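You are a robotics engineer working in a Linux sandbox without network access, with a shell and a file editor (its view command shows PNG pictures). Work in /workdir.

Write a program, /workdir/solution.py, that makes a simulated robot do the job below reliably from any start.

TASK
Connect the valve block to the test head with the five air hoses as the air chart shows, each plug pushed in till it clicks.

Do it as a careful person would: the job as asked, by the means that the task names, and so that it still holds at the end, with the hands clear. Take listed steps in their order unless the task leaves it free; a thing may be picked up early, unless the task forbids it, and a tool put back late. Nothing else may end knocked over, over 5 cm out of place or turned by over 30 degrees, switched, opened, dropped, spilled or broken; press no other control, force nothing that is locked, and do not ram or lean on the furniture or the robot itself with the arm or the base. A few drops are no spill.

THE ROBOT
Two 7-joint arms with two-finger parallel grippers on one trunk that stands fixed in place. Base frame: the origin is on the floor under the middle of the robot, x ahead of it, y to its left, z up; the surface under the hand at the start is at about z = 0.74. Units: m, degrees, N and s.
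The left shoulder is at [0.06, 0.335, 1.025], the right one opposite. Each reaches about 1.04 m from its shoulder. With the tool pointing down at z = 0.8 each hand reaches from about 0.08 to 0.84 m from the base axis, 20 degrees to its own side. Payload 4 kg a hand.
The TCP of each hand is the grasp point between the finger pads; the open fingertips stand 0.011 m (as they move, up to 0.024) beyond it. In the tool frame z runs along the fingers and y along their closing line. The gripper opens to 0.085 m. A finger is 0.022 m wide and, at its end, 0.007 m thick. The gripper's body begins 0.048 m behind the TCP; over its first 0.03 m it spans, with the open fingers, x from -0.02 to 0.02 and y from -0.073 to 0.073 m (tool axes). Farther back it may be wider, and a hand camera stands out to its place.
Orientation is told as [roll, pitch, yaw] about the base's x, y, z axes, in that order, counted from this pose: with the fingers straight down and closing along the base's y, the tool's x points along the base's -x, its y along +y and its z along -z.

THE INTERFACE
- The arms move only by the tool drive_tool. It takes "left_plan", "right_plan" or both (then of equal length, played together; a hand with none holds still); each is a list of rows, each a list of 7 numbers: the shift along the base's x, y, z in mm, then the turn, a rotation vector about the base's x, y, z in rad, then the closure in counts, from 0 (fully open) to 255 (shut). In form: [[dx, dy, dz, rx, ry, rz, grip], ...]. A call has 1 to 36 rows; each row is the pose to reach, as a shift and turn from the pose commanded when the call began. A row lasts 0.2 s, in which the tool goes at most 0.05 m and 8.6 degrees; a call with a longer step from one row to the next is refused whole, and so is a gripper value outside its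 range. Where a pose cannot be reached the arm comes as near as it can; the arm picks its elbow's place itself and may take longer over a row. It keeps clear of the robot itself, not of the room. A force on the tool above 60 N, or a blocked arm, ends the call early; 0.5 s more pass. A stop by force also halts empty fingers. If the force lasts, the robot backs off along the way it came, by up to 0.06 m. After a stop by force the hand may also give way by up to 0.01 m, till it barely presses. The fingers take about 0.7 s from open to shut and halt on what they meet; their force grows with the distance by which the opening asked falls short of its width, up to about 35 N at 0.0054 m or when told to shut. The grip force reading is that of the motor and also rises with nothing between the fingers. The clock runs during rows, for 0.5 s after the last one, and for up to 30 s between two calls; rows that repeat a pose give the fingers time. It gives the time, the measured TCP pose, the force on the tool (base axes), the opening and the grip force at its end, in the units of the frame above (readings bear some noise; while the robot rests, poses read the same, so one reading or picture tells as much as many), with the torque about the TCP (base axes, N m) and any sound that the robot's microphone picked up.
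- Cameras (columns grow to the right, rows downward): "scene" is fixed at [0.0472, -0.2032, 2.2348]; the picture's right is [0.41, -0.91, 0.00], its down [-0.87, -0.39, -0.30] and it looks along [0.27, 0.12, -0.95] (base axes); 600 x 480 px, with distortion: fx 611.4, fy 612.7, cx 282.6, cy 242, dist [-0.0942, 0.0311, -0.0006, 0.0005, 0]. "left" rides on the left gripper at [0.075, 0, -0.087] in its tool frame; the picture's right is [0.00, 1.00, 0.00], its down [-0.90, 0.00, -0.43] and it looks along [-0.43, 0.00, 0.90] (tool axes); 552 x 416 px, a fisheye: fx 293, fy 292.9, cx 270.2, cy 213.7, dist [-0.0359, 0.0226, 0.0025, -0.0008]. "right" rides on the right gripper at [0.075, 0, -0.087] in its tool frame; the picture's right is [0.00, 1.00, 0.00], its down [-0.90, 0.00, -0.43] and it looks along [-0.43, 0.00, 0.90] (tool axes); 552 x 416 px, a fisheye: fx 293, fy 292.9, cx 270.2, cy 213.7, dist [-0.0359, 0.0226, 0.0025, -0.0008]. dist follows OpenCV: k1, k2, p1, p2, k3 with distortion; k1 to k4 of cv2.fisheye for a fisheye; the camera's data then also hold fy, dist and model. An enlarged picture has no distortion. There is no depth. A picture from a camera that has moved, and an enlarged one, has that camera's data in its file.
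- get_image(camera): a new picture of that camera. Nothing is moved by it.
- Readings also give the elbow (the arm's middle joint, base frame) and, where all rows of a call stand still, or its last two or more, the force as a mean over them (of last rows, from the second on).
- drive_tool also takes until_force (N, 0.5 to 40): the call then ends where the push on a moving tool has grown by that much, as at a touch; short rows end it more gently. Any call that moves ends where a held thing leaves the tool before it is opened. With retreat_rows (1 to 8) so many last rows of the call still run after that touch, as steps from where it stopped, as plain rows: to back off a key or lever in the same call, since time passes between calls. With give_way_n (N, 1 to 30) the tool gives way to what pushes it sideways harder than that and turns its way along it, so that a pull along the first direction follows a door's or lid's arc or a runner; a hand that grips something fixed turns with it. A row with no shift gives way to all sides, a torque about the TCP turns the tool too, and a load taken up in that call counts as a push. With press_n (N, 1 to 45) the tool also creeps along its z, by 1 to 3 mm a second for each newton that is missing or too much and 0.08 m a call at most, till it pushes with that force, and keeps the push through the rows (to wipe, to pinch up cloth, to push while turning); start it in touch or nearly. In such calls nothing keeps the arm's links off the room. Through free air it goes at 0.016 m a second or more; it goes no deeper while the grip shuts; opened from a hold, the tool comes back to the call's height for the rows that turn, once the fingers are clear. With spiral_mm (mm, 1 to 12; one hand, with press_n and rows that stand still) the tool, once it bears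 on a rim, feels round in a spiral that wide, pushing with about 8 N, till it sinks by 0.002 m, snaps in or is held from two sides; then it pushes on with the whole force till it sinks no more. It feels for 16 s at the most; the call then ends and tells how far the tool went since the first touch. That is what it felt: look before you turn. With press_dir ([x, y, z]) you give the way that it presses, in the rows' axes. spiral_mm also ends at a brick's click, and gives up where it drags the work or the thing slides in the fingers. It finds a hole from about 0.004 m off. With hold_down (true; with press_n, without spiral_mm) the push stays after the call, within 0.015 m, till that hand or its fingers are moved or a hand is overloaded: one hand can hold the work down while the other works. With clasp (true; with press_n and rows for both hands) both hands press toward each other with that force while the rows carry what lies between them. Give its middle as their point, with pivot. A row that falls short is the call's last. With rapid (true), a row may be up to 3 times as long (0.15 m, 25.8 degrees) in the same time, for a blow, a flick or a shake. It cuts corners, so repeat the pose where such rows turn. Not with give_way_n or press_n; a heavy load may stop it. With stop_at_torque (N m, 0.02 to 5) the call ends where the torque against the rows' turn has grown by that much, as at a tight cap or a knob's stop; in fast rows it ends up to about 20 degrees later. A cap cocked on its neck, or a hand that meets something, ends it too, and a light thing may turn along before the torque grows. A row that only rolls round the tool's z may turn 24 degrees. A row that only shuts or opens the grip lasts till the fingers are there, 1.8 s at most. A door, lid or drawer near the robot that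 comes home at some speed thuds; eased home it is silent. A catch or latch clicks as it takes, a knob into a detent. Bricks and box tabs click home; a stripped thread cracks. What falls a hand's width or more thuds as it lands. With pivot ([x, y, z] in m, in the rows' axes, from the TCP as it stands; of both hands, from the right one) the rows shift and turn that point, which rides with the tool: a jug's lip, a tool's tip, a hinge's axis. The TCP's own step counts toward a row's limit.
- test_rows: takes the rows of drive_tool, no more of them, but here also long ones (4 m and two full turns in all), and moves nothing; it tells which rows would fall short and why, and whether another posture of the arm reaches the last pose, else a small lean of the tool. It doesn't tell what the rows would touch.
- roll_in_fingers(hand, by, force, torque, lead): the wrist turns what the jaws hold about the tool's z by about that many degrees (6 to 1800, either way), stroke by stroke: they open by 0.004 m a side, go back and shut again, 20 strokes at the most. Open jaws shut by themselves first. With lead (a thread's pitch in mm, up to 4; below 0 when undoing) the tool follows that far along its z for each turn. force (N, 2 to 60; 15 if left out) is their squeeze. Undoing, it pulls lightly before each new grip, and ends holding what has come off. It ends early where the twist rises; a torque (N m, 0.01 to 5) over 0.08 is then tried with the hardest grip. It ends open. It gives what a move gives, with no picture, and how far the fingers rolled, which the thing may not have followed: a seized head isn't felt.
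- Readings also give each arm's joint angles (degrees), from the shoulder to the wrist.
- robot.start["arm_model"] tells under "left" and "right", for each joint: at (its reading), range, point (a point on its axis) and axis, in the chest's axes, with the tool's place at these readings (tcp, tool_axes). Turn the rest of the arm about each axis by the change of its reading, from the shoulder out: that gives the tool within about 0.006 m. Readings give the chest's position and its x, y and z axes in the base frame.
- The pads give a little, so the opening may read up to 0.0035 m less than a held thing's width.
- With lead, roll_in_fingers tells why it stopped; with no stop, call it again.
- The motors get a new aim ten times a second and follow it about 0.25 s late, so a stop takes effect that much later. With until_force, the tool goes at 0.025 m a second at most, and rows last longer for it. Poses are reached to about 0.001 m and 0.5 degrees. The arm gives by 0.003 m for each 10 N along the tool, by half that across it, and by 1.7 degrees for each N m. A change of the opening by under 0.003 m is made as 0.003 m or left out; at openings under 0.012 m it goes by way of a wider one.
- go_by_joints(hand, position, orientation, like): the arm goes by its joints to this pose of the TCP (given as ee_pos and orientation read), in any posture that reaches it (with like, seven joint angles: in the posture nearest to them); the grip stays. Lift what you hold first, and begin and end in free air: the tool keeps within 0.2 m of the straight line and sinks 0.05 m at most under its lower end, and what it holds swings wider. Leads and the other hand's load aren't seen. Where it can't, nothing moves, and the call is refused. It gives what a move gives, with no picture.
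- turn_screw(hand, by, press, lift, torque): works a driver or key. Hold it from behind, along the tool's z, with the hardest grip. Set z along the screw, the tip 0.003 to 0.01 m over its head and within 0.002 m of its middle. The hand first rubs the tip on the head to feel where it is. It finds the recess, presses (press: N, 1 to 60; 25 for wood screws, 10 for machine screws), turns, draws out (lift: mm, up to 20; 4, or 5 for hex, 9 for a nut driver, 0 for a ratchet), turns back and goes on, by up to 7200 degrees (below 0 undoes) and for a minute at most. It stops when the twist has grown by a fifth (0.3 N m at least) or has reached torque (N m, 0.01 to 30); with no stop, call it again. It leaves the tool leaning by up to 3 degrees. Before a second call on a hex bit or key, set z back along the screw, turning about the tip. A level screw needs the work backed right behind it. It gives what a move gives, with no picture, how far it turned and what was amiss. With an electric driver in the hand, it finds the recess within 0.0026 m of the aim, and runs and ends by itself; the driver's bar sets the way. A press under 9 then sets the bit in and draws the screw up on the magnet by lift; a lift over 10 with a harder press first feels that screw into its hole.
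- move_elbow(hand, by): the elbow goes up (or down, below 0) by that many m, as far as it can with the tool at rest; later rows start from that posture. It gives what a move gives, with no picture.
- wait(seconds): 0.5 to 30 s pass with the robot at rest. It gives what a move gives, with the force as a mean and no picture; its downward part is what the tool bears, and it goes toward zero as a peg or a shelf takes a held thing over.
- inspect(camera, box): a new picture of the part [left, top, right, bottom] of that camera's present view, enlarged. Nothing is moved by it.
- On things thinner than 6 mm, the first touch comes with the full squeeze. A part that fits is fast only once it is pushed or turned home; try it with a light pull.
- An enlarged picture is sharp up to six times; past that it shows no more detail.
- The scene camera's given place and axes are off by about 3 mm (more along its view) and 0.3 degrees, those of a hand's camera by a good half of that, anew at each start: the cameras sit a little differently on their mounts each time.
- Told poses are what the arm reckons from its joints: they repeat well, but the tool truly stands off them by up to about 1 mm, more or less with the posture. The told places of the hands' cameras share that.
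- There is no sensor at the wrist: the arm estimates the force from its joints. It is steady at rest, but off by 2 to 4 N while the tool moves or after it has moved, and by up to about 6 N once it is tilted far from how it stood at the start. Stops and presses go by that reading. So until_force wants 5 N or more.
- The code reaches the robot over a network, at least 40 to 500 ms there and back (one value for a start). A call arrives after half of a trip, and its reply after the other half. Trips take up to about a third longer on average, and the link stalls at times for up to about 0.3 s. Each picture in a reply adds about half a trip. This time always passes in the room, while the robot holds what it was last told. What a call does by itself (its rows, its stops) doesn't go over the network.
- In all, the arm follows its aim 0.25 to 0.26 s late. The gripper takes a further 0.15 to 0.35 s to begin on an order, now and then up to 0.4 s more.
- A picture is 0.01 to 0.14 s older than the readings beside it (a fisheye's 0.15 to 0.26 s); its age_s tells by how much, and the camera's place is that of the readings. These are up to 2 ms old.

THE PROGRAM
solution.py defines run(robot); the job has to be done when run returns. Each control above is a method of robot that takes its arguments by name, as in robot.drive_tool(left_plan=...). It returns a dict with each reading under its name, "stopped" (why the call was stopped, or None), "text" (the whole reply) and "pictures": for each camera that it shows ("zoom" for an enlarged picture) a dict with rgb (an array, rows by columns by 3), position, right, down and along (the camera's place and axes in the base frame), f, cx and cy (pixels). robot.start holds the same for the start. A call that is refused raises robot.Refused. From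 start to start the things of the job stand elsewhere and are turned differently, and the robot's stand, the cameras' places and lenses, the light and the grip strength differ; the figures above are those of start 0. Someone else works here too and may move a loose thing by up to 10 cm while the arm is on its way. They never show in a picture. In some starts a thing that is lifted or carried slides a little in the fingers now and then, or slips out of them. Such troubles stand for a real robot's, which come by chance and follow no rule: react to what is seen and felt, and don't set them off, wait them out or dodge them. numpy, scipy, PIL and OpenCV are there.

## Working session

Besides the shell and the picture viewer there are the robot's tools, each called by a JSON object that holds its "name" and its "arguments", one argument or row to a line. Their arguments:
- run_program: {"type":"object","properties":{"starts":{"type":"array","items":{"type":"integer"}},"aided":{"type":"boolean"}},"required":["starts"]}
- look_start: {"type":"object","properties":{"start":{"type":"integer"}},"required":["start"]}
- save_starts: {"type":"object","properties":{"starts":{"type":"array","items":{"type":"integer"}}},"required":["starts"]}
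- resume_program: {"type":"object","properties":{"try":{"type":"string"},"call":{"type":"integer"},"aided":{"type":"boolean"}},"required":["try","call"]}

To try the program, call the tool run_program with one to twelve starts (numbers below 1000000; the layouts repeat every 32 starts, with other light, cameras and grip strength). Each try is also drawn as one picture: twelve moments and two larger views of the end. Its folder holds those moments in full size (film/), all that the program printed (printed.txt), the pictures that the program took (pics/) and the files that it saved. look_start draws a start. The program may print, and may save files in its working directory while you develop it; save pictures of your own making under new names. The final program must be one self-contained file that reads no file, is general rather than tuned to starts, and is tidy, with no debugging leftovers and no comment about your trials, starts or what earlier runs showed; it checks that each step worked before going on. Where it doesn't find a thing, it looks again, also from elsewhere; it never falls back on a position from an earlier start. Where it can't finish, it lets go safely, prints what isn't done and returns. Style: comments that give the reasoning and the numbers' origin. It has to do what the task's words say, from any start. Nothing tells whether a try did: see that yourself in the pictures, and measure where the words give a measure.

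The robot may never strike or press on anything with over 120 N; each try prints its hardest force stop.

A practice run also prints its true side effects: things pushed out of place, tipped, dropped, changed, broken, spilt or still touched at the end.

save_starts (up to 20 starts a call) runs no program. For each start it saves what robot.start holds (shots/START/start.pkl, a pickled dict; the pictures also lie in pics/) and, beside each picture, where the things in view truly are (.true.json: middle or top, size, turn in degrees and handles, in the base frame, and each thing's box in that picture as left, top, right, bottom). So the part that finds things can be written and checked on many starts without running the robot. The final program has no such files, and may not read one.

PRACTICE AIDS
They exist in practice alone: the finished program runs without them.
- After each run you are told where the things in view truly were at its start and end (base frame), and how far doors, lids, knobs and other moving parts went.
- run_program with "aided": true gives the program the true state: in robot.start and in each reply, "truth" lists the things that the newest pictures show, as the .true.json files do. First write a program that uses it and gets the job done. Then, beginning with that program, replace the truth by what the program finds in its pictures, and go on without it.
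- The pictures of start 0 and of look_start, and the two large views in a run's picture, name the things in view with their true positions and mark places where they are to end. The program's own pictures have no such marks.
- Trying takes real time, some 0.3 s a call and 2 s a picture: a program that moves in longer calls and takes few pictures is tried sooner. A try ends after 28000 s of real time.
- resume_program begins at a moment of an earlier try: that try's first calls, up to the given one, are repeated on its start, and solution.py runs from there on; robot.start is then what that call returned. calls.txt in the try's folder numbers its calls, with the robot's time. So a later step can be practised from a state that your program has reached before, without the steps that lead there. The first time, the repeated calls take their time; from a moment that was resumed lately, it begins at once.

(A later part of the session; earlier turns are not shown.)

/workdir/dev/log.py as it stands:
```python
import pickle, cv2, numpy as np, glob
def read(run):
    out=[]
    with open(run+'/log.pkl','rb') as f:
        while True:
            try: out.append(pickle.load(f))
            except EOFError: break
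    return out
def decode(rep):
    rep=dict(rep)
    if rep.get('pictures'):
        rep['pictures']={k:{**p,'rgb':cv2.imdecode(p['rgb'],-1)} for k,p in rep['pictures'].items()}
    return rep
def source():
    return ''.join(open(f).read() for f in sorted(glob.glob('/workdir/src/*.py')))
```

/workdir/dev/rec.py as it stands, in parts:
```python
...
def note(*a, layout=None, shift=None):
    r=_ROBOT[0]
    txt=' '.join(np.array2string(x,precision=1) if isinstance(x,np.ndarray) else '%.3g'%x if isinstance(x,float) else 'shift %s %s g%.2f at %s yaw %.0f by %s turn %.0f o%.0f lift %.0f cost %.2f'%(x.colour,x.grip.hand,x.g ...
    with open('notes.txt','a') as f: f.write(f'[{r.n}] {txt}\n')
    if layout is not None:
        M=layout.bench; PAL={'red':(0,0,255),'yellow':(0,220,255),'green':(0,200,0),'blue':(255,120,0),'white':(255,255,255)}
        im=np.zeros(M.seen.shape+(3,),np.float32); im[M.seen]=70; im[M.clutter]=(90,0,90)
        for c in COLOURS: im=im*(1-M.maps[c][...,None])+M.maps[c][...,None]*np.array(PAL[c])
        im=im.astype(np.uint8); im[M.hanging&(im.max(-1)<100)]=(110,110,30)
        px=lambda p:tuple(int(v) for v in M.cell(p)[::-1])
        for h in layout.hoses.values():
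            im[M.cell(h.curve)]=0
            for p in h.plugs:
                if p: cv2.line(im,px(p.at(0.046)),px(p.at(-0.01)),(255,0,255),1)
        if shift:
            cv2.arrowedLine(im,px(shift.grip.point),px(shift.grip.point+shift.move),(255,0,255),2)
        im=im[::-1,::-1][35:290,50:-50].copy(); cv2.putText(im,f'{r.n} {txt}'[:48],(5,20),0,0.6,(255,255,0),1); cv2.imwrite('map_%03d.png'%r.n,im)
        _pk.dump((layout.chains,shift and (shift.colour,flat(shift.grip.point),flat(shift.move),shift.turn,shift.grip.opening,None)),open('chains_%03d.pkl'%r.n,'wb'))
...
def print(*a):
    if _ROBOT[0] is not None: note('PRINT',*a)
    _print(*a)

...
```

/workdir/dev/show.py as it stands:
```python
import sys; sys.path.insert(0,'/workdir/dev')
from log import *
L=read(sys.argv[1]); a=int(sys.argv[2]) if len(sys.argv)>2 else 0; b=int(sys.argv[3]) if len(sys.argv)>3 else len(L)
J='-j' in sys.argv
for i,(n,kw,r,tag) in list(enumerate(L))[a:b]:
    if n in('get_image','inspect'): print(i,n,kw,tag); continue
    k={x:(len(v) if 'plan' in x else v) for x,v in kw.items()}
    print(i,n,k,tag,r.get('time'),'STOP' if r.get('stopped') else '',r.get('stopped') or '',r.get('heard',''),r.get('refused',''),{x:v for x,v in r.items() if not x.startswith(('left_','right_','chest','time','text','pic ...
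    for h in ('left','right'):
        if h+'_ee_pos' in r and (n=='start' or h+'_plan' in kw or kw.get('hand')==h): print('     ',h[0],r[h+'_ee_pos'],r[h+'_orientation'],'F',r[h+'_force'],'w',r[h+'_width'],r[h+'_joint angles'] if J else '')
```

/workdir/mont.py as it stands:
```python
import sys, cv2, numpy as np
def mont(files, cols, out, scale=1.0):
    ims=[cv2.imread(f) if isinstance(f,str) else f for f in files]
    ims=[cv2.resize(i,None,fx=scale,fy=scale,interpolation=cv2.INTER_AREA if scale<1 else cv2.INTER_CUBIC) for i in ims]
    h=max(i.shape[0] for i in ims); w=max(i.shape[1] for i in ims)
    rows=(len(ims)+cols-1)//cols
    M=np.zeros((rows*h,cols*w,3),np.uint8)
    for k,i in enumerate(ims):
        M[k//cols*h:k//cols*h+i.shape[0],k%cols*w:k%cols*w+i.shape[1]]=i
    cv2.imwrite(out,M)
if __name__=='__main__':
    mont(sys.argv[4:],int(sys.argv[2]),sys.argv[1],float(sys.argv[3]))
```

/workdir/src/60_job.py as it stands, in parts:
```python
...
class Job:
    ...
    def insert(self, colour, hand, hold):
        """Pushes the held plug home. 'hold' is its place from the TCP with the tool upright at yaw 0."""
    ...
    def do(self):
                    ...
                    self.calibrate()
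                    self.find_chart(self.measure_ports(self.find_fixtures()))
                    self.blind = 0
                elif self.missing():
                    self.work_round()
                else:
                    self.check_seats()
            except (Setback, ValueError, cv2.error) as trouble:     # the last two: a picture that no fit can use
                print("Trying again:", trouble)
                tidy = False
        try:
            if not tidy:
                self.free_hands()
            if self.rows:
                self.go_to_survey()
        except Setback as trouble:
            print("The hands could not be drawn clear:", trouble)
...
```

View /workdir/runs/065_start388/film.png

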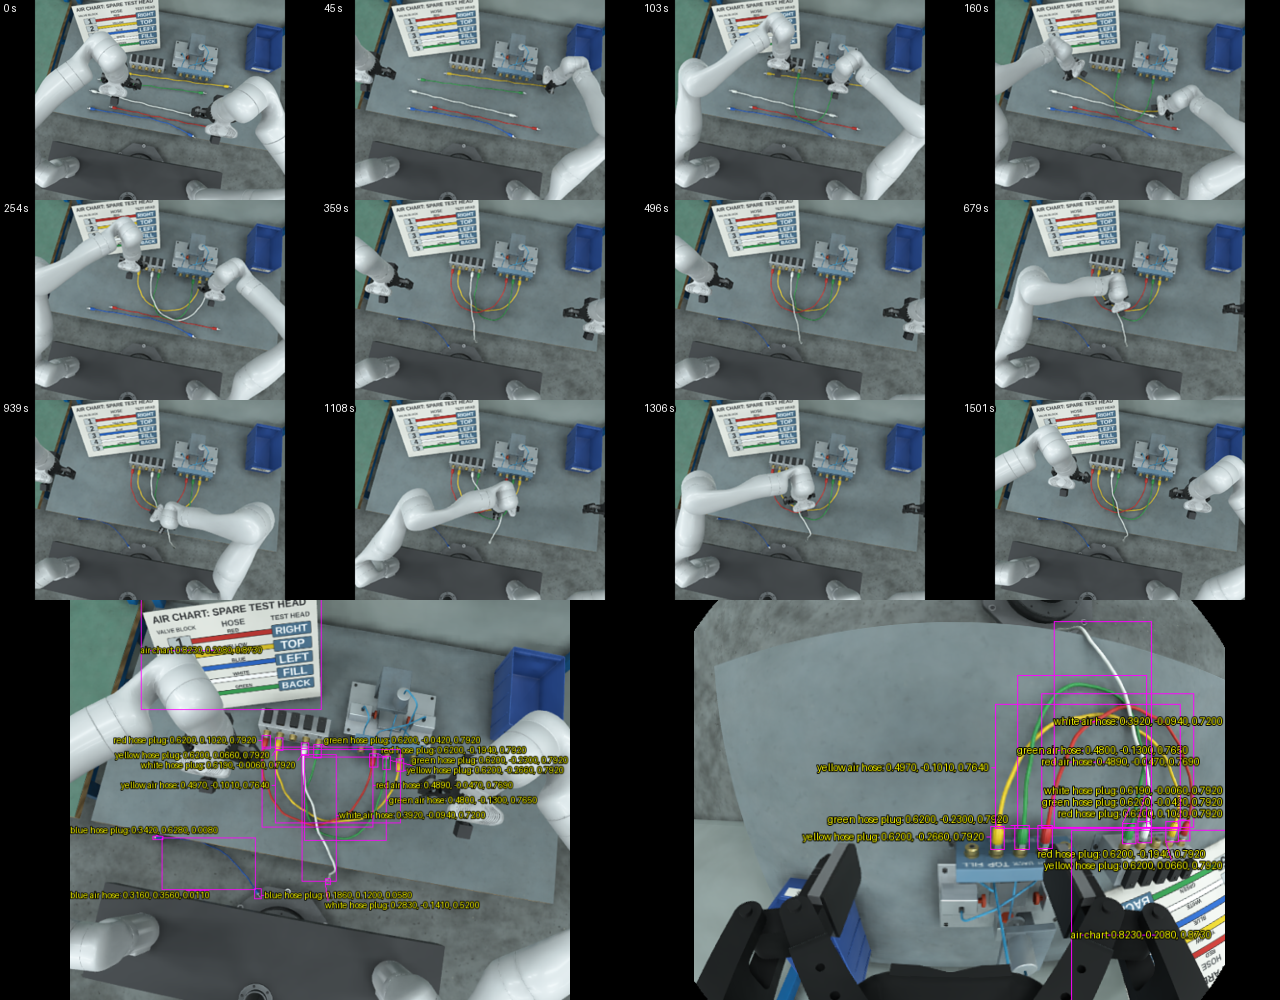

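```bash
cd /workdir && cat t28.py; python3 t28.py runs/065_start388 86 122 white blue red | cut -c1-260; python3 dev/show.py runs/065_start388 100 116 | cut -c1-220
```

```text
import sys; sys.path.insert(0,'dev')
from log import *
L=read(sys.argv[1]); a,b=int(sys.argv[2]),int(sys.argv[3]); cs=sys.argv[4:]
for i in range(a,b):
    n,kw,r,_=L[i]
    T=[t for t in r.get('truth',[]) if t['name'].split()[0] in cs]
    print(i,n,r.get('time',''),r.get('left_ee_pos',''),r.get('right_ee_pos',''),r.get('heard',''),' | '.join('%s %s'%(t['name'][0]+t['name'][-4:],t['centre']) for t in T))
86 get_image     bhose [0.372, 0.007, 0.744] | bplug [0.375, 0.291, 0.748] | bplug [0.329, -0.272, 0.748] | rhose [0.396, -0.111, 0.744] | rplug [0.403, 0.174, 0.748] | rplug [0.388, -0.396, 0.748] | whose [0.452, 0.019, 0.744] | wplug [0.472, 0.303, 0.748] | 
87 get_image     bhose [0.372, 0.007, 0.744] | bplug [0.375, 0.291, 0.748] | bplug [0.329, -0.272, 0.748] | rhose [0.396, -0.111, 0.744] | rplug [0.403, 0.174, 0.748] | rplug [0.388, -0.396, 0.748] | whose [0.452, 0.019, 0.744] | wplug [0.472, 0.303, 0.748] | 
88 drive_tool 212.3 [0.4685, 0.3693, 0.8894] [0.4342, -0.3266, 0.8895]  bhose [0.372, 0.007, 0.744] | bplug [0.375, 0.291, 0.748] | bplug [0.329, -0.272, 0.748] | rhose [0.396, -0.111, 0.744] | rplug [0.403, 0.174, 0.748] | rplug [0.388, -0.396, 0.748] | whose
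89 inspect     bhose [0.372, 0.007, 0.744] | bplug [0.375, 0.291, 0.748] | bplug [0.329, -0.272, 0.748] | rhose [0.396, -0.111, 0.744] | rplug [0.403, 0.174, 0.748] | rplug [0.388, -0.396, 0.748] | whose [0.452, 0.019, 0.744] | wplug [0.472, 0.303, 0.748] | wp
90 inspect     bhose [0.372, 0.007, 0.744] | bplug [0.375, 0.291, 0.748] | bplug [0.329, -0.272, 0.748] | rhose [0.396, -0.111, 0.744] | rplug [0.403, 0.174, 0.748] | rplug [0.388, -0.396, 0.748] | whose [0.452, 0.019, 0.744] | wplug [0.472, 0.303, 0.748] | wp
91 drive_tool 216.6 [0.4706, 0.2929, 0.7898] [0.4345, -0.2533, 0.79]  bhose [0.372, 0.007, 0.744] | bplug [0.375, 0.291, 0.748] | bplug [0.329, -0.272, 0.748] | rhose [0.396, -0.111, 0.744] | rplug [0.403, 0.174, 0.748] | rplug [0.388, -0.396, 0.748] | whose [
92 drive_tool 218.7 [0.4706, 0.2923, 0.7647] [0.4346, -0.2534, 0.7902]  bhose [0.372, 0.007, 0.744] | bplug [0.375, 0.291, 0.748] | bplug [0.329, -0.272, 0.748] | rhose [0.396, -0.111, 0.744] | rplug [0.403, 0.174, 0.748] | rplug [0.388, -0.396, 0.748] | whose
93 drive_tool 220.9 [0.4707, 0.2924, 0.7649] [0.4341, -0.2537, 0.7645]  bhose [0.372, 0.007, 0.744] | bplug [0.375, 0.291, 0.748] | bplug [0.329, -0.272, 0.748] | rhose [0.396, -0.111, 0.744] | rplug [0.403, 0.174, 0.748] | rplug [0.388, -0.396, 0.748] | whose
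94 drive_tool 222.8 [0.4711, 0.2926, 0.7651] [0.4343, -0.2537, 0.7647]  bhose [0.372, 0.007, 0.744] | bplug [0.375, 0.291, 0.748] | bplug [0.329, -0.272, 0.748] | rhose [0.396, -0.111, 0.744] | rplug [0.403, 0.174, 0.748] | rplug [0.388, -0.396, 0.748] | whose
95 drive_tool 239.8 [0.5538, -0.0054, 0.8497] [0.5541, -0.3005, 0.8492]  bhose [0.372, 0.007, 0.744] | bplug [0.375, 0.291, 0.748] | bplug [0.329, -0.272, 0.748] | rhose [0.396, -0.112, 0.744] | rplug [0.403, 0.173, 0.748] | rplug [0.388, -0.396, 0.748] | whos
96 drive_tool 241.5 [0.5806, -0.0051, 0.833] [0.5542, -0.3005, 0.8494]  bhose [0.372, 0.007, 0.744] | bplug [0.375, 0.291, 0.748] | bplug [0.329, -0.272, 0.748] | rhose [0.396, -0.112, 0.744] | rplug [0.403, 0.173, 0.748] | rplug [0.388, -0.396, 0.748] | whose
97 inspect     bhose [0.372, 0.007, 0.744] | bplug [0.375, 0.291, 0.748] | bplug [0.329, -0.272, 0.748] | rhose [0.396, -0.112, 0.744] | rplug [0.403, 0.173, 0.748] | rplug [0.388, -0.396, 0.748] | whose [0.455, -0.149, 0.779] | wplug [0.593, -0.005, 0.816] | 
98 drive_tool 243.8 [0.5781, -0.0058, 0.8102] [0.5542, -0.3005, 0.8494]  bhose [0.372, 0.007, 0.744] | bplug [0.375, 0.291, 0.748] | bplug [0.329, -0.272, 0.748] | rhose [0.396, -0.112, 0.744] | rplug [0.403, 0.173, 0.748] | rplug [0.388, -0.396, 0.748] | whos
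99 drive_tool 249.0 [0.6085, -0.0057, 0.8096] [0.5542, -0.3004, 0.8494] snap bhose [0.372, 0.007, 0.744] | bplug [0.375, 0.291, 0.748] | bplug [0.329, -0.272, 0.748] | rhose [0.395, -0.111, 0.744] | rplug [0.403, 0.174, 0.748] | rplug [0.388, -0.396, 0.748] | 
100 drive_tool 250.6 [0.6085, -0.0057, 0.8095] [0.5541, -0.3005, 0.8494]  bhose [0.372, 0.007, 0.744] | bplug [0.375, 0.291, 0.748] | bplug [0.329, -0.272, 0.748] | rhose [0.395, -0.111, 0.744] | rplug [0.403, 0.174, 0.748] | rplug [0.388, -0.396, 0.748] | who
101 drive_tool 252.3 [0.6088, -0.006, 0.8899] [0.5541, -0.3005, 0.8494]  bhose [0.372, 0.007, 0.744] | bplug [0.375, 0.291, 0.748] | bplug [0.329, -0.272, 0.748] | rhose [0.395, -0.111, 0.744] | rplug [0.403, 0.174, 0.748] | rplug [0.388, -0.396, 0.748] | whos
102 drive_tool 254.0 [0.5887, 0.0747, 0.9201] [0.5542, -0.3003, 0.8494]  bhose [0.372, 0.007, 0.744] | bplug [0.375, 0.291, 0.748] | bplug [0.329, -0.272, 0.748] | rhose [0.395, -0.111, 0.744] | rplug [0.403, 0.174, 0.748] | rplug [0.388, -0.396, 0.748] | whos
103 drive_tool 255.7 [0.5886, 0.0742, 0.9198] [0.5808, -0.3001, 0.8326]  bhose [0.372, 0.007, 0.744] | bplug [0.375, 0.291, 0.748] | bplug [0.329, -0.272, 0.748] | rhose [0.395, -0.111, 0.744] | rplug [0.403, 0.174, 0.748] | rplug [0.388, -0.396, 0.748] | whos
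104 inspect     bhose [0.372, 0.007, 0.744] | bplug [0.375, 0.291, 0.748] | bplug [0.329, -0.272, 0.748] | rhose [0.395, -0.111, 0.744] | rplug [0.403, 0.174, 0.748] | rplug [0.388, -0.396, 0.748] | whose [0.479, -0.149, 0.771] | wplug [0.62, -0.006, 0.792] | 
105 drive_tool 258.0 [0.5886, 0.0742, 0.9198] [0.5808, -0.3, 0.8326]  bhose [0.372, 0.007, 0.744] | bplug [0.375, 0.291, 0.748] | bplug [0.329, -0.272, 0.748] | rhose [0.395, -0.111, 0.744] | rplug [0.403, 0.174, 0.748] | rplug [0.388, -0.396, 0.748] | whose [
106 inspect     bhose [0.372, 0.007, 0.744] | bplug [0.375, 0.291, 0.748] | bplug [0.329, -0.272, 0.748] | rhose [0.395, -0.111, 0.744] | rplug [0.403, 0.174, 0.748] | rplug [0.388, -0.396, 0.748] | whose [0.479, -0.149, 0.771] | wplug [0.62, -0.006, 0.792] | 
107 drive_tool 260.1 [0.5886, 0.0742, 0.9198] [0.5808, -0.3, 0.8326]  bhose [0.372, 0.007, 0.744] | bplug [0.375, 0.291, 0.748] | bplug [0.329, -0.272, 0.748] | rhose [0.395, -0.111, 0.744] | rplug [0.403, 0.174, 0.748] | rplug [0.388, -0.396, 0.748] | whose [
108 drive_tool 271.5 [0.5886, 0.0742, 0.9198] [0.4341, -0.2535, 0.7697] thud, thud bhose [0.315, 0.356, 0.011] | bplug [0.185, 0.12, 0.058] | bplug [0.342, 0.628, 0.008] | rhose [0.395, -0.112, 0.744] | rplug [0.403, 0.173, 0.748] | rplug [0.387, -0.396, 0.748
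109 drive_tool 273.4 [0.5886, 0.0742, 0.9198] [0.4338, -0.2534, 0.7685]  bhose [0.315, 0.356, 0.011] | bplug [0.185, 0.12, 0.058] | bplug [0.342, 0.628, 0.008] | rhose [0.394, -0.112, 0.744] | rplug [0.403, 0.173, 0.748] | rplug [0.387, -0.396, 0.748] | whose 
110 drive_tool 275.3 [0.5887, 0.074, 0.9194] [0.4336, -0.2537, 0.8901]  bhose [0.315, 0.356, 0.011] | bplug [0.185, 0.12, 0.058] | bplug [0.342, 0.628, 0.008] | rhose [0.394, -0.112, 0.744] | rplug [0.403, 0.173, 0.748] | rplug [0.387, -0.397, 0.748] | whose [
111 drive_tool 279.0 [0.4797, 0.1316, 1.0395] [0.4798, -0.3291, 1.0391] thud bhose [0.315, 0.356, 0.011] | bplug [0.185, 0.12, 0.058] | bplug [0.342, 0.628, 0.008] | rhose [0.393, -0.112, 0.744] | rplug [0.402, 0.173, 0.748] | rplug [0.387, -0.397, 0.748] | wh
112 get_image     bhose [0.315, 0.356, 0.011] | bplug [0.185, 0.12, 0.058] | bplug [0.342, 0.628, 0.008] | rhose [0.393, -0.112, 0.744] | rplug [0.402, 0.173, 0.748] | rplug [0.387, -0.397, 0.748] | whose [0.385, -0.049, 0.714] | wplug [0.62, -0.006, 0.792] | 
113 get_image     bhose [0.315, 0.356, 0.011] | bplug [0.185, 0.12, 0.058] | bplug [0.342, 0.628, 0.008] | rhose [0.393, -0.112, 0.744] | rplug [0.402, 0.173, 0.748] | rplug [0.387, -0.397, 0.748] | whose [0.379, -0.066, 0.718] | wplug [0.62, -0.006, 0.792] | 
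114 drive_tool 282.9 [0.5489, 0.0108, 1.0393] [0.5487, -0.2087, 1.0394]  bhose [0.315, 0.356, 0.011] | bplug [0.185, 0.12, 0.058] | bplug [0.342, 0.628, 0.008] | rhose [0.393, -0.112, 0.744] | rplug [0.402, 0.173, 0.748] | rplug [0.387, -0.397, 0.748] | whose 
115 get_image     bhose [0.315, 0.356, 0.011] | bplug [0.185, 0.12, 0.058] | bplug [0.342, 0.628, 0.008] | rhose [0.393, -0.112, 0.744] | rplug [0.402, 0.173, 0.748] | rplug [0.387, -0.397, 0.748] | whose [0.377, -0.053, 0.716] | wplug [0.62, -0.006, 0.792] | 
116 get_image     bhose [0.315, 0.356, 0.011] | bplug [0.185, 0.12, 0.058] | bplug [0.342, 0.628, 0.008] | rhose [0.393, -0.112, 0.744] | rplug [0.402, 0.173, 0.748] | rplug [0.387, -0.397, 0.748] | whose [0.381, -0.058, 0.715] | wplug [0.62, -0.006, 0.792] | 
117 drive_tool 287.8 [0.4287, 0.2712, 1.04] [0.4287, -0.4692, 1.0405]  bhose [0.315, 0.356, 0.011] | bplug [0.185, 0.12, 0.058] | bplug [0.342, 0.628, 0.008] | rhose [0.393, -0.112, 0.744] | rplug [0.402, 0.173, 0.748] | rplug [0.387, -0.397, 0.748] | whose [0
118 get_image     bhose [0.315, 0.356, 0.011] | bplug [0.185, 0.12, 0.058] | bplug [0.342, 0.628, 0.008] | rhose [0.393, -0.112, 0.744] | rplug [0.402, 0.173, 0.748] | rplug [0.387, -0.397, 0.748] | whose [0.379, -0.056, 0.715] | wplug [0.62, -0.006, 0.792] | 
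119 get_image     bhose [0.315, 0.356, 0.011] | bplug [0.185, 0.12, 0.058] | bplug [0.342, 0.628, 0.008] | rhose [0.393, -0.112, 0.744] | rplug [0.402, 0.173, 0.748] | rplug [0.387, -0.397, 0.748] | whose [0.379, -0.056, 0.715] | wplug [0.62, -0.006, 0.792] | 
120 drive_tool 295.0 [0.3995, 0.2357, 0.8899] [0.3862, -0.4593, 0.889]  bhose [0.315, 0.356, 0.011] | bplug [0.185, 0.12, 0.058] | bplug [0.342, 0.628, 0.008] | rhose [0.393, -0.112, 0.744] | rplug [0.402, 0.173, 0.748] | rplug [0.387, -0.397, 0.748] | whose [
121 inspect     bhose [0.315, 0.356, 0.011] | bplug [0.185, 0.12, 0.058] | bplug [0.342, 0.628, 0.008] | rhose [0.393, -0.112, 0.744] | rplug [0.402, 0.173, 0.748] | rplug [0.387, -0.397, 0.748] | whose [0.379, -0.056, 0.715] | wplug [0.62, -0.006, 0.792] | wp
100 drive_tool {'left_plan': 2}  250.6     {"left joints allow a turn about the tool's z of": [50.0, -340.0]}
      l [0.6085, -0.0057, 0.8095] [0.4, 1.7, -0.2] F [-1.4, 0.3, -2.0] w 0.0244 
101 drive_tool {'left_plan': 4}  252.3     {"left joints allow a turn about the tool's z of": [40.0, -340.0]}
      l [0.6088, -0.006, 0.8899] [0.4, 1.6, -0.3] F [-1.0, 0.9, -0.3] w 0.0244 
102 drive_tool {'left_plan': 4}  254.0     {"left joints allow a turn about the tool's z of": [50.0, -350.0]}
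      l [0.5887, 0.0747, 0.9201] [0.4, 1.6, -0.2] F [-1.1, -0.1, -1.2] w 0.0244 
103 drive_tool {'right_plan': 4}  255.7     {"right joints allow a turn about the tool's z of": [360.0, -40.0]}
      r [0.5808, -0.3001, 0.8326] [-0.1, -0.7, -0.1] F [2.5, -1.3, 2.7] w 0.0161 
104 inspect {'camera': 'right', 'box': [192, 204, 342, 354]} 
105 drive_tool {'right_plan': 3}  258.0     {"right joints allow a turn about the tool's z of": [360.0, -40.0]}
      r [0.5808, -0.3, 0.8326] [-0.1, -0.7, -0.1] F [2.6, -1.5, 2.7] w 0.0161 
106 inspect {'camera': 'right', 'box': [192, 203, 342, 353]} 
107 drive_tool {'left_plan': 2}  260.1     {"left joints allow a turn about the tool's z of": [50.0, -350.0]}
      l [0.5886, 0.0742, 0.9198] [0.4, 1.7, -0.2] F [-1.0, -0.2, -1.1] w 0.0244 
108 drive_tool {'right_plan': 24, 'until_force': 12}  271.5   thud, thud  {"right joints allow a turn about the tool's z of": [320.0, -160.0]}
      r [0.4341, -0.2535, 0.7697] [0.1, 0.2, -92.1] F [2.8, -0.2, 4.6] w 0.0161 
109 drive_tool {'right_plan': 2}  273.4     {"right joints allow a turn about the tool's z of": [320.0, -160.0]}
      r [0.4338, -0.2534, 0.7685] [0.0, 0.2, -92.1] F [2.4, 0.8, 2.5] w 0.024 
110 drive_tool {'right_plan': 5}  275.3     {"right joints allow a turn about the tool's z of": [320.0, -170.0]}
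      r [0.4336, -0.2537, 0.8901] [0.1, 0.2, -92.1] F [-1.2, 0.9, -1.3] w 0.024 
111 drive_tool {'left_plan': 14, 'right_plan': 14}  279.0   thud  {"left joints allow a turn about the tool's z of": [70.0, -340.0], "right joints allow a turn about the tool's z of": [360.0, -50.0]}
      l [0.4797, 0.1316, 1.0395] [0.3, 0.1, -0.2] F [-0.9, -0.4, -1.6] w 0.0851 
      r [0.4798, -0.3291, 1.0391] [0.2, -0.2, -0.2] F [-0.1, 1.9, -2.1] w 0.0851 
112 get_image {'camera': 'left'} 
113 get_image {'camera': 'right'} 
114 drive_tool {'left_plan': 5, 'right_plan': 5}  282.9     {"left joints allow a turn about the tool's z of": [50.0, -330.0], "right joints allow a turn about the tool's z of": [350.0, -50.0]}
      l [0.5489, 0.0108, 1.0393] [-0.1, -0.2, 0.3] F [-1.8, 0.4, -0.5] w 0.0851 
      r [0.5487, -0.2087, 1.0394] [-0.2, 0.2, -0.1] F [-0.6, 1.7, -0.5] w 0.0851 
115 get_image {'camera': 'left'} 
```

```bash
cd /workdir && for d in runs/04[0-9]_* runs/05* runs/06*; do if [ -f $d/printed.txt ]; then m=$(grep -E "shifted too far|slipped|left the tool|one plug|didn't click" $d/printed.txt | sed -E 's/Trying again: //; s/the commanded pose.*//; s/stopped in row [0-9]+ //' | cut -c1-70 | tr '\n' '|'); [ -n "$m" ] && echo "$d $(grep -c 'All five' $d/printed.txt) $m"; fi; done; ls -d runs/04[0-9]_* runs/05* runs/06* | wc -l
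```

```text
runs/042_start113 1 (left hand): the held thing left the tool; |the white plug slipped out of the right hand|the yellow plug slipped out of the left hand|
runs/042_start114 1 the red plug slipped out of the left hand|the red plug slipped out of the right hand|
runs/042_start115 0 the blue plug slipped out of the left hand|the white plug slipped out of the right hand|
runs/042_start139 1 the white plug slipped out of the left hand|the green plug slipped out of the right hand|
runs/042_start99 1 the red plug slipped out of the left hand|the red plug slipped out of the right hand|
runs/043_start115 1 Going on with one plug: the blue plug slipped out of the left hand|
runs/045_start132 1 (right hand): the held thing left the tool; |
runs/045_start134 1 (left hand): the held thing left the tool; |
runs/045_start135 1 (right hand): the held thing left the tool; |(left hand): the held thing left the tool; |the yellow plug has shifted too far in the right hand|
runs/052_start145 1 (left hand): the held thing left the tool; |the blue plug didn't click in|
runs/052_start203 1 the blue plug has shifted too far in the left hand|
runs/054_start239 1 the red plug has shifted too far in the left hand|
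runs/061_start248 1 (right hand): the held thing left the tool; |
runs/061_start249 1 the white plug has shifted too far in the left hand|
runs/062_start418 1 (left hand): the held thing left the tool; |
runs/062_start427 1 the blue plug has shifted too far in the right hand|
runs/065_start346 1 the yellow plug has shifted too far in the right hand|
runs/065_start388 0 the white plug has shifted too far in the right hand|
109
```

```bash
cd /workdir && cat runs/04[0-9]_*/notes.txt runs/05*/notes.txt runs/06*/notes.txt 2>/dev/null | grep -E " hold " | sed -E 's/.*hold [a-z]+ ([a-z]+) .* tilt (-?[0-9]+) .*/\1 \2/' | grep -E "^(left|right) " | awk '{t=$2; b=(t<-3)?"a<-3":(t<3)?"b<3":(t<8)?"c<8":(t<13)?"d<13":(t<19)?"e<19":(t<25)?"f<25":"g>=25"; c[$1" "b]++} END{for(k in c) print k,c[k]}' | sort; grep -E " hold " runs/04[0-9]_*/notes.txt runs/05*/notes.txt runs/06*/notes.txt | grep -E "tilt (1[3-9]|[2-9][0-9]|-[3-9]|-[1-9][0-9]) " | sed 's/notes.txt//' | cut -c6-150
```

```text
left a<-3 9
left b<3 319
left c<8 28
left d<13 2
left g>=25 7
right a<-3 3
right b<3 320
right c<8 27
right d<13 3
right e<19 1
right g>=25 5
041_start108/:[115] hold blue left [ 12.    0.4 -18.4] -2.06 0.3907465 [ 10.3   0.2 -16.2] tilt -3 yaw 90.0
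041_start109/:[38] hold green left [ 12.3   0.3 -19. ] -2.06 0.43486628 [ 10.3   0.1 -18.1] tilt -3 yaw 90.0
041_start111/:[55] hold yellow left [ 11.4   0.2 -16.9] -9.56 0.45547518 [ 11.   -0.6 -15.2] tilt -10 yaw 91.0
042_start139/:[127] hold white left [ 12.4   0.2 -19.5] -4.5 0.4005332 [ 10.5  -0.3 -18. ] tilt -5 yaw 90.0
042_start139/:[189] hold green right [ 13.8   0.1 -17. ] -2.06 0.41769838 [ 14.   -0.4 -16. ] tilt -3 yaw 90.0
042_start139/:[328] hold green left [  9.1   0.2 -20.2] -9 0.4583716 [  9.2  -0.8 -20.3] tilt -7 yaw 91.0
042_start99/:[165] hold red right [ 11.3   0.1 -16.9] -5.06 0.4659149 [ 11.2   0.5 -16. ] tilt -5 yaw 90.0
045_start133/:[75] hold white left [ 11.3   0.1 -17.9] -4.88 0.38670045 [ 10.2  -0.1 -16.2] tilt -6 yaw 90.0
045_start134/:[93] hold red right [ 11.    0.4 -16.8] -2.06 0.43471956 [  9.8   0.4 -15.6] tilt -3 yaw 90.0
045_start135/:[175] hold yellow right [ 11.1   0.1 -18.3] 4.5 0.14685728 [  9.8  -0.3 -13.9] tilt 32 yaw 97.0
045_start135/:[177] hold yellow right [ 10.9   0.3 -17.3] 3.38 0.14057663 [  9.9  -0.3 -14. ] tilt 32 yaw 97.0
052_start160/:[69] hold yellow left [ 10.5   0.4 -17. ] -2.62 0.39151698 [ 10.3   0.9 -16.7] tilt -3 yaw 91.0
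052_start160/:[165] hold red right [  9.9   0.2 -17.6] -2.62 0.5292868 [  7.9  -1.7 -18.6] tilt -3 yaw 89.0
052_start177/:[138] hold blue left [ 10.8  -0.  -16.9] -5.06 0.31421563 [ 10.5  -0.3 -15.9] tilt -6 yaw 90.0
052_start203/:[141] hold blue left [  9.9   0.1 -17.7] 2.25 0.1650751 [  9.6   0.  -14.1] tilt 32 yaw 77.0
052_start203/:[143] hold blue left [ 10.4   0.  -17.7] 2.44 0.16971143 [ 10.    0.  -14.1] tilt 32 yaw 77.0
053_start224/:[133] hold white right [ 10.6  -0.1 -16.5] -2.44 0.45549265 [ 10.9   0.9 -16.4] tilt -3 yaw 93.0
053_start226/:[161] hold white right [ 11.8   0.5 -15.8] -14.6 0.59771967 [ 11.4  -0.1 -14.9] tilt -15 yaw 90.0
053_start240/:[153] hold green left [ 10.1  -0.1 -19.3] -3.94 0.42968345 [ 10.5   0.2 -19.7] tilt -3 yaw 89.0
054_start229/:[75] hold white left [ 11.8  -0.2 -17.2] -6.19 0.42720264 [ 10.3  -0.  -16. ] tilt -7 yaw 101.0
054_start239/:[64] hold yellow left [ 10.4   0.1 -17.4] -8.81 0.2806633 [ 10.4  -0.1 -15.3] tilt -9 yaw 90.0
054_start239/:[114] hold red left [  9.7   0.4 -17.7] 2.06 0.1667973 [ 10.2   0.9 -14.6] tilt 28 yaw 83.0
054_start239/:[116] hold red left [  9.8   0.4 -17.3] 1.88 0.16816023 [  9.8   0.4 -14. ] tilt 28 yaw 84.0
061_start245/:[132] hold yellow right [ 10.4   0.1 -16. ] -9.75 0.5635543 [  9.7  -0.6 -14.8] tilt -10 yaw 90.0
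061_start249/:[75] hold white left [ 11.7   1.1 -14.2] 17.4 0.3131237 [ 13.5   0.7 -18.3] tilt 28 yaw 91.0
061_start249/:[89] hold white left [  9.3   0.1 -12.7] 18.2 -0.0033857715 [ 10.4  -0.2 -20.4] tilt 55 yaw 89.0
061_start249/:[91] hold white left [  9.8   0.3 -14. ] 16.7 0.020871092 [ 10.7   0.4 -20.5] tilt 55 yaw 89.0
065_start346/:[56] hold yellow right [  7.5  -0.  -12.7] 17.8 0.3182486 [  9.1   0.4 -15.5] tilt 25 yaw 95.0
065_start346/:[69] hold yellow right [  8.2   0.  -14.5] 21.2 0.37976664 [  9.    0.9 -18.1] tilt 14 yaw 91.0
065_start346/:[117] hold yellow right [ 10.7   0.2 -18.1] -1.88 0.4133062 [  9.6   0.2 -17.2] tilt -3 yaw 90.0
065_start368/:[91] hold green left [ 11.2   0.2 -19.2] -5.63 0.46236724 [ 10.1  -0.4 -19. ] tilt -5 yaw 87.0
065_start386/:[40] hold yellow left [ 11.3   0.3 -19.1] -2.44 0.3542897 [ 10.2  -0.  -17.7] tilt -4 yaw 90.0
065_start388/:[104] hold white right [ 10.5   0.5 -17.4] 1.88 0.07061695 [ 10.   -0.9 -13.7] tilt 30 yaw 103.0
065_start388/:[106] hold white right [ 10.9   0.2 -16.2] 9.38 0.06469124 [ 10.   -1.  -13.7] tilt 30 yaw 103.0
```

```bash
cd /workdir && cat > t55.py <<'E'
import sys; sys.path.insert(0,'dev')
from replay import *
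cases=[('runs/045_start135',175,'yellow','right'),('runs/052_start203',141,'blue','left'),('runs/054_start239',114,'red','left'),('runs/065_start388',104,'white','right'),('runs/061_start249',75,'white','left'),('runs/065_start346',56,'yellow','right')]
ims=[]
for run,i,c,h in cases:
    L=read(run); print(run,c,h)
    ims.append(cv2.resize(list(decode(L[i][2])['pictures'].values())[0]['rgb'],(420,420)))
    last=None; pose=None
    for k in range(i-17,i+1):
        r=L[k][2]
        if h+'_ee_pos' not in r: continue
        pos=np.array(r[h+'_ee_pos']); R=Rotation.from_euler('xyz',r[h+'_orientation'],degrees=True)
        T=sorted([t for t in r.get('truth',[]) if t['name']==c+' hose plug'],key=lambda t:np.linalg.norm(t['centre']-pos))
        if not T or np.linalg.norm(T[0]['centre']-pos)>0.06: continue
        t=T[0]; s='pos %s ori %s w %.4f F%.0f rel %s tilt %s yaw %s'%(pos,r[h+'_orientation'],r[h+'_width'],r[h+'_finger_force'],np.round(1000*R.inv().apply(t['centre']-pos),1),t.get('tilt'),t['yaw'])
        key=(tuple(pos.round(3)),t.get('tilt'),round(r[h+'_width'],3))
        if key!=last: print('  ',k,s)
        last=key
cv2.imwrite('view/tilts.png',np.vstack([np.hstack(ims[:3]),np.hstack(ims[3:])])[...,::-1])
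E
python3 t55.py
```

```text
runs/045_start135 yellow right
   162 pos [ 0.492 -0.245  0.782] ori [-0.2, 0.2, -106.4] w 0.0000 F28 rel [ 11.8  -1.7 -34.1] tilt 90 yaw -16.0
   163 pos [ 0.492 -0.245  0.782] ori [-0.2, 0.2, -106.4] w 0.0241 F0 rel [ 11.9  -1.7 -34.2] tilt 90 yaw -16.0
   164 pos [ 0.492 -0.245  0.766] ori [0.0, -0.2, -106.4] w 0.0241 F0 rel [ 12.1  -1.6 -17.8] tilt 90 yaw -16.0
   165 pos [ 0.492 -0.245  0.766] ori [0.1, -0.2, -106.4] w 0.0159 F38 rel [ 11.7  -0.8 -18. ] tilt 91 yaw -16.0
   166 pos [ 0.554 -0.164  0.85 ] ori [0.2, 0.2, -0.6] w 0.0165 F37 rel [ 10.   -0.5 -14.8] tilt 122 yaw 96.0
   167 pos [ 0.554 -0.165  0.85 ] ori [0.2, 0.2, -0.7] w 0.0165 F38 rel [  9.8  -0.3 -14.1] tilt 122 yaw 96.0
   169 pos [ 0.554 -0.165  0.85 ] ori [0.2, 0.2, -0.7] w 0.0165 F37 rel [  9.9  -0.4 -14.1] tilt 122 yaw 96.0
   170 pos [ 0.554 -0.165  0.85 ] ori [0.2, 0.2, -0.7] w 0.0165 F38 rel [  9.8  -0.3 -14.1] tilt 122 yaw 96.0
   171 pos [ 0.554 -0.165  0.85 ] ori [0.2, 0.2, -0.7] w 0.0165 F38 rel [  9.9  -0.4 -14. ] tilt 122 yaw 96.0
   172 pos [ 0.554 -0.165  0.85 ] ori [0.2, 0.2, -0.7] w 0.0165 F38 rel [  9.9  -0.3 -14. ] tilt 122 yaw 96.0
   173 pos [ 0.554 -0.164  0.85 ] ori [0.2, 0.2, -0.7] w 0.0165 F38 rel [  9.9  -0.5 -15. ] tilt 122 yaw 96.0
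   174 pos [ 0.581 -0.165  0.834] ori [-0.1, -0.6, -0.2] w 0.0165 F38 rel [  9.8  -0.3 -13.9] tilt 123 yaw 97.0
runs/052_start203 blue left
   124 pos [0.391 0.054 0.764] ori [0.1, -0.1, 90.0] w 0.0048 F34 rel [-38.6  -9.9 -16. ] tilt 90 yaw 175.0
   126 pos [0.358 0.031 0.769] ori [0.1, 0.0, 89.9] w 0.0048 F34 rel [-15.8 -43.3 -21. ] tilt 90 yaw 175.0
   127 pos [0.358 0.031 0.769] ori [0.1, -0.1, 89.9] w 0.0237 F0 rel [-16.1 -43.2 -21.1] tilt 90 yaw 175.0
   135 pos [0.402 0.005 0.789] ori [-0.1, -0.1, 84.7] w 0.0244 F0 rel [ 10.2   1.8 -40.9] tilt 90 yaw 175.0
   136 pos [0.401 0.004 0.765] ori [0.0, -0.1, 84.2] w 0.0244 F0 rel [ 11.    1.5 -17. ] tilt 90 yaw 175.0
   137 pos [0.402 0.004 0.765] ori [-0.1, -0.1, 84.2] w 0.0244 F0 rel [ 11.1   1.7 -17.2] tilt 90 yaw 175.0
   138 pos [0.402 0.004 0.765] ori [-0.1, -0.1, 84.2] w 0.0155 F34 rel [ 11.2  -0.3 -17.1] tilt 90 yaw 174.0
   139 pos [ 0.505 -0.02   0.849] ori [-0.1, 0.2, 0.4] w 0.0163 F34 rel [  9.1   0.4 -14. ] tilt 123 yaw 78.0
   140 pos [ 0.531 -0.021  0.833] ori [0.0, -0.7, -0.2] w 0.0163 F34 rel [  9.6   0.  -14.1] tilt 123 yaw 77.0
runs/054_start239 red left
   108 pos [0.308 0.205 0.788] ori [0.2, 0.4, 86.1] w 0.0241 F0 rel [ 11.2  -1.6 -40.3] tilt 90 yaw 176.0
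   109 pos [0.307 0.206 0.765] ori [-0.4, 0.0, 85.7] w 0.0241 F0 rel [  9.8  -2.6 -17.1] tilt 90 yaw 176.0
   111 pos [0.307 0.206 0.765] ori [-0.4, 0.0, 85.7] w 0.0160 F41 rel [ 10.8  -0.2 -17.3] tilt 90 yaw 176.0
   112 pos [0.454 0.153 0.85 ] ori [0.1, 0.0, -0.1] w 0.0165 F40 rel [ 10.6   0.2 -14.7] tilt 118 yaw 84.0
   113 pos [0.48  0.152 0.832] ori [-0.1, -1.0, -0.7] w 0.0165 F41 rel [ 10.2   0.9 -14.6] tilt 119 yaw 83.0
runs/065_start388 white right
   91 pos [ 0.434 -0.253  0.79 ] ori [-0.2, 0.1, -92.2] w 0.0244 F0 rel [ 11.8   0.1 -42. ] tilt 90 yaw -2.0
   92 pos [ 0.435 -0.253  0.79 ] ori [-0.1, 0.1, -92.2] w 0.0244 F0 rel [ 11.7  -0.1 -42.2] tilt 90 yaw -2.0
   93 pos [ 0.434 -0.254  0.764] ori [-0.2, 0.1, -92.2] w 0.0244 F0 rel [ 11.3   0.4 -16.5] tilt 90 yaw -2.0
   94 pos [ 0.434 -0.254  0.765] ori [-0.1, 0.1, -92.3] w 0.0156 F39 rel [ 11.3   0.2 -16.7] tilt 90 yaw -2.0
   95 pos [ 0.554 -0.3    0.849] ori [0.3, 0.0, -0.2] w 0.0161 F39 rel [  9.9  -0.5 -13.2] tilt 120 yaw 102.0
   103 pos [ 0.581 -0.3    0.833] ori [-0.1, -0.7, -0.1] w 0.0161 F39 rel [ 10.   -0.9 -13.7] tilt 121 yaw 103.0
runs/061_start249 white left
   69 pos [0.476 0.094 0.792] ori [0.0, 0.1, 85.6] w 0.0236 F0 rel [  9.7  -0.4 -43.6] tilt 90 yaw 175.0
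   70 pos [0.477 0.093 0.766] ori [0.0, 0.2, 85.6] w 0.0236 F0 rel [ 10.5   0.8 -18.3] tilt 90 yaw 175.0
   72 pos [0.477 0.093 0.766] ori [0.0, 0.2, 85.6] w 0.0160 F33 rel [ 10.5   0.8 -18.2] tilt 90 yaw 176.0
   73 pos [ 0.504 -0.055  0.852] ori [-0.4, -0.2, 0.3] w 0.0160 F33 rel [ 12.8   0.2 -18.5] tilt 118 yaw 91.0
   74 pos [ 0.53  -0.057  0.834] ori [0.3, -0.4, -0.2] w 0.0160 F33 rel [ 13.5   0.7 -18.3] tilt 118 yaw 91.0
runs/065_start346 yellow right
   43 pos [ 0.556 -0.426  0.79 ] ori [0.1, 0.0, -96.1] w 0.0246 F0 rel [ 10.6   0.3 -42.5] tilt 90 yaw -6.0
   44 pos [ 0.556 -0.426  0.791] ori [0.1, 0.0, -96.1] w 0.0246 F0 rel [ 10.5   0.2 -42.8] tilt 90 yaw -6.0
   45 pos [ 0.556 -0.428  0.765] ori [0.0, 0.0, -96.6] w 0.0246 F0 rel [  9.4   0.4 -17.2] tilt 90 yaw -6.0
   46 pos [ 0.556 -0.428  0.765] ori [0.1, 0.0, -96.6] w 0.0160 F43 rel [  9.3   0.2 -17.4] tilt 91 yaw -7.0
   47 pos [ 0.554 -0.216  0.85 ] ori [0.2, -0.1, 0.0] w 0.0164 F43 rel [  8.6   0.7 -16.3] tilt 115 yaw 94.0
   55 pos [ 0.581 -0.216  0.833] ori [0.1, -0.7, -0.1] w 0.0164 F42 rel [  9.1   0.4 -15.5] tilt 116 yaw 95.0
```

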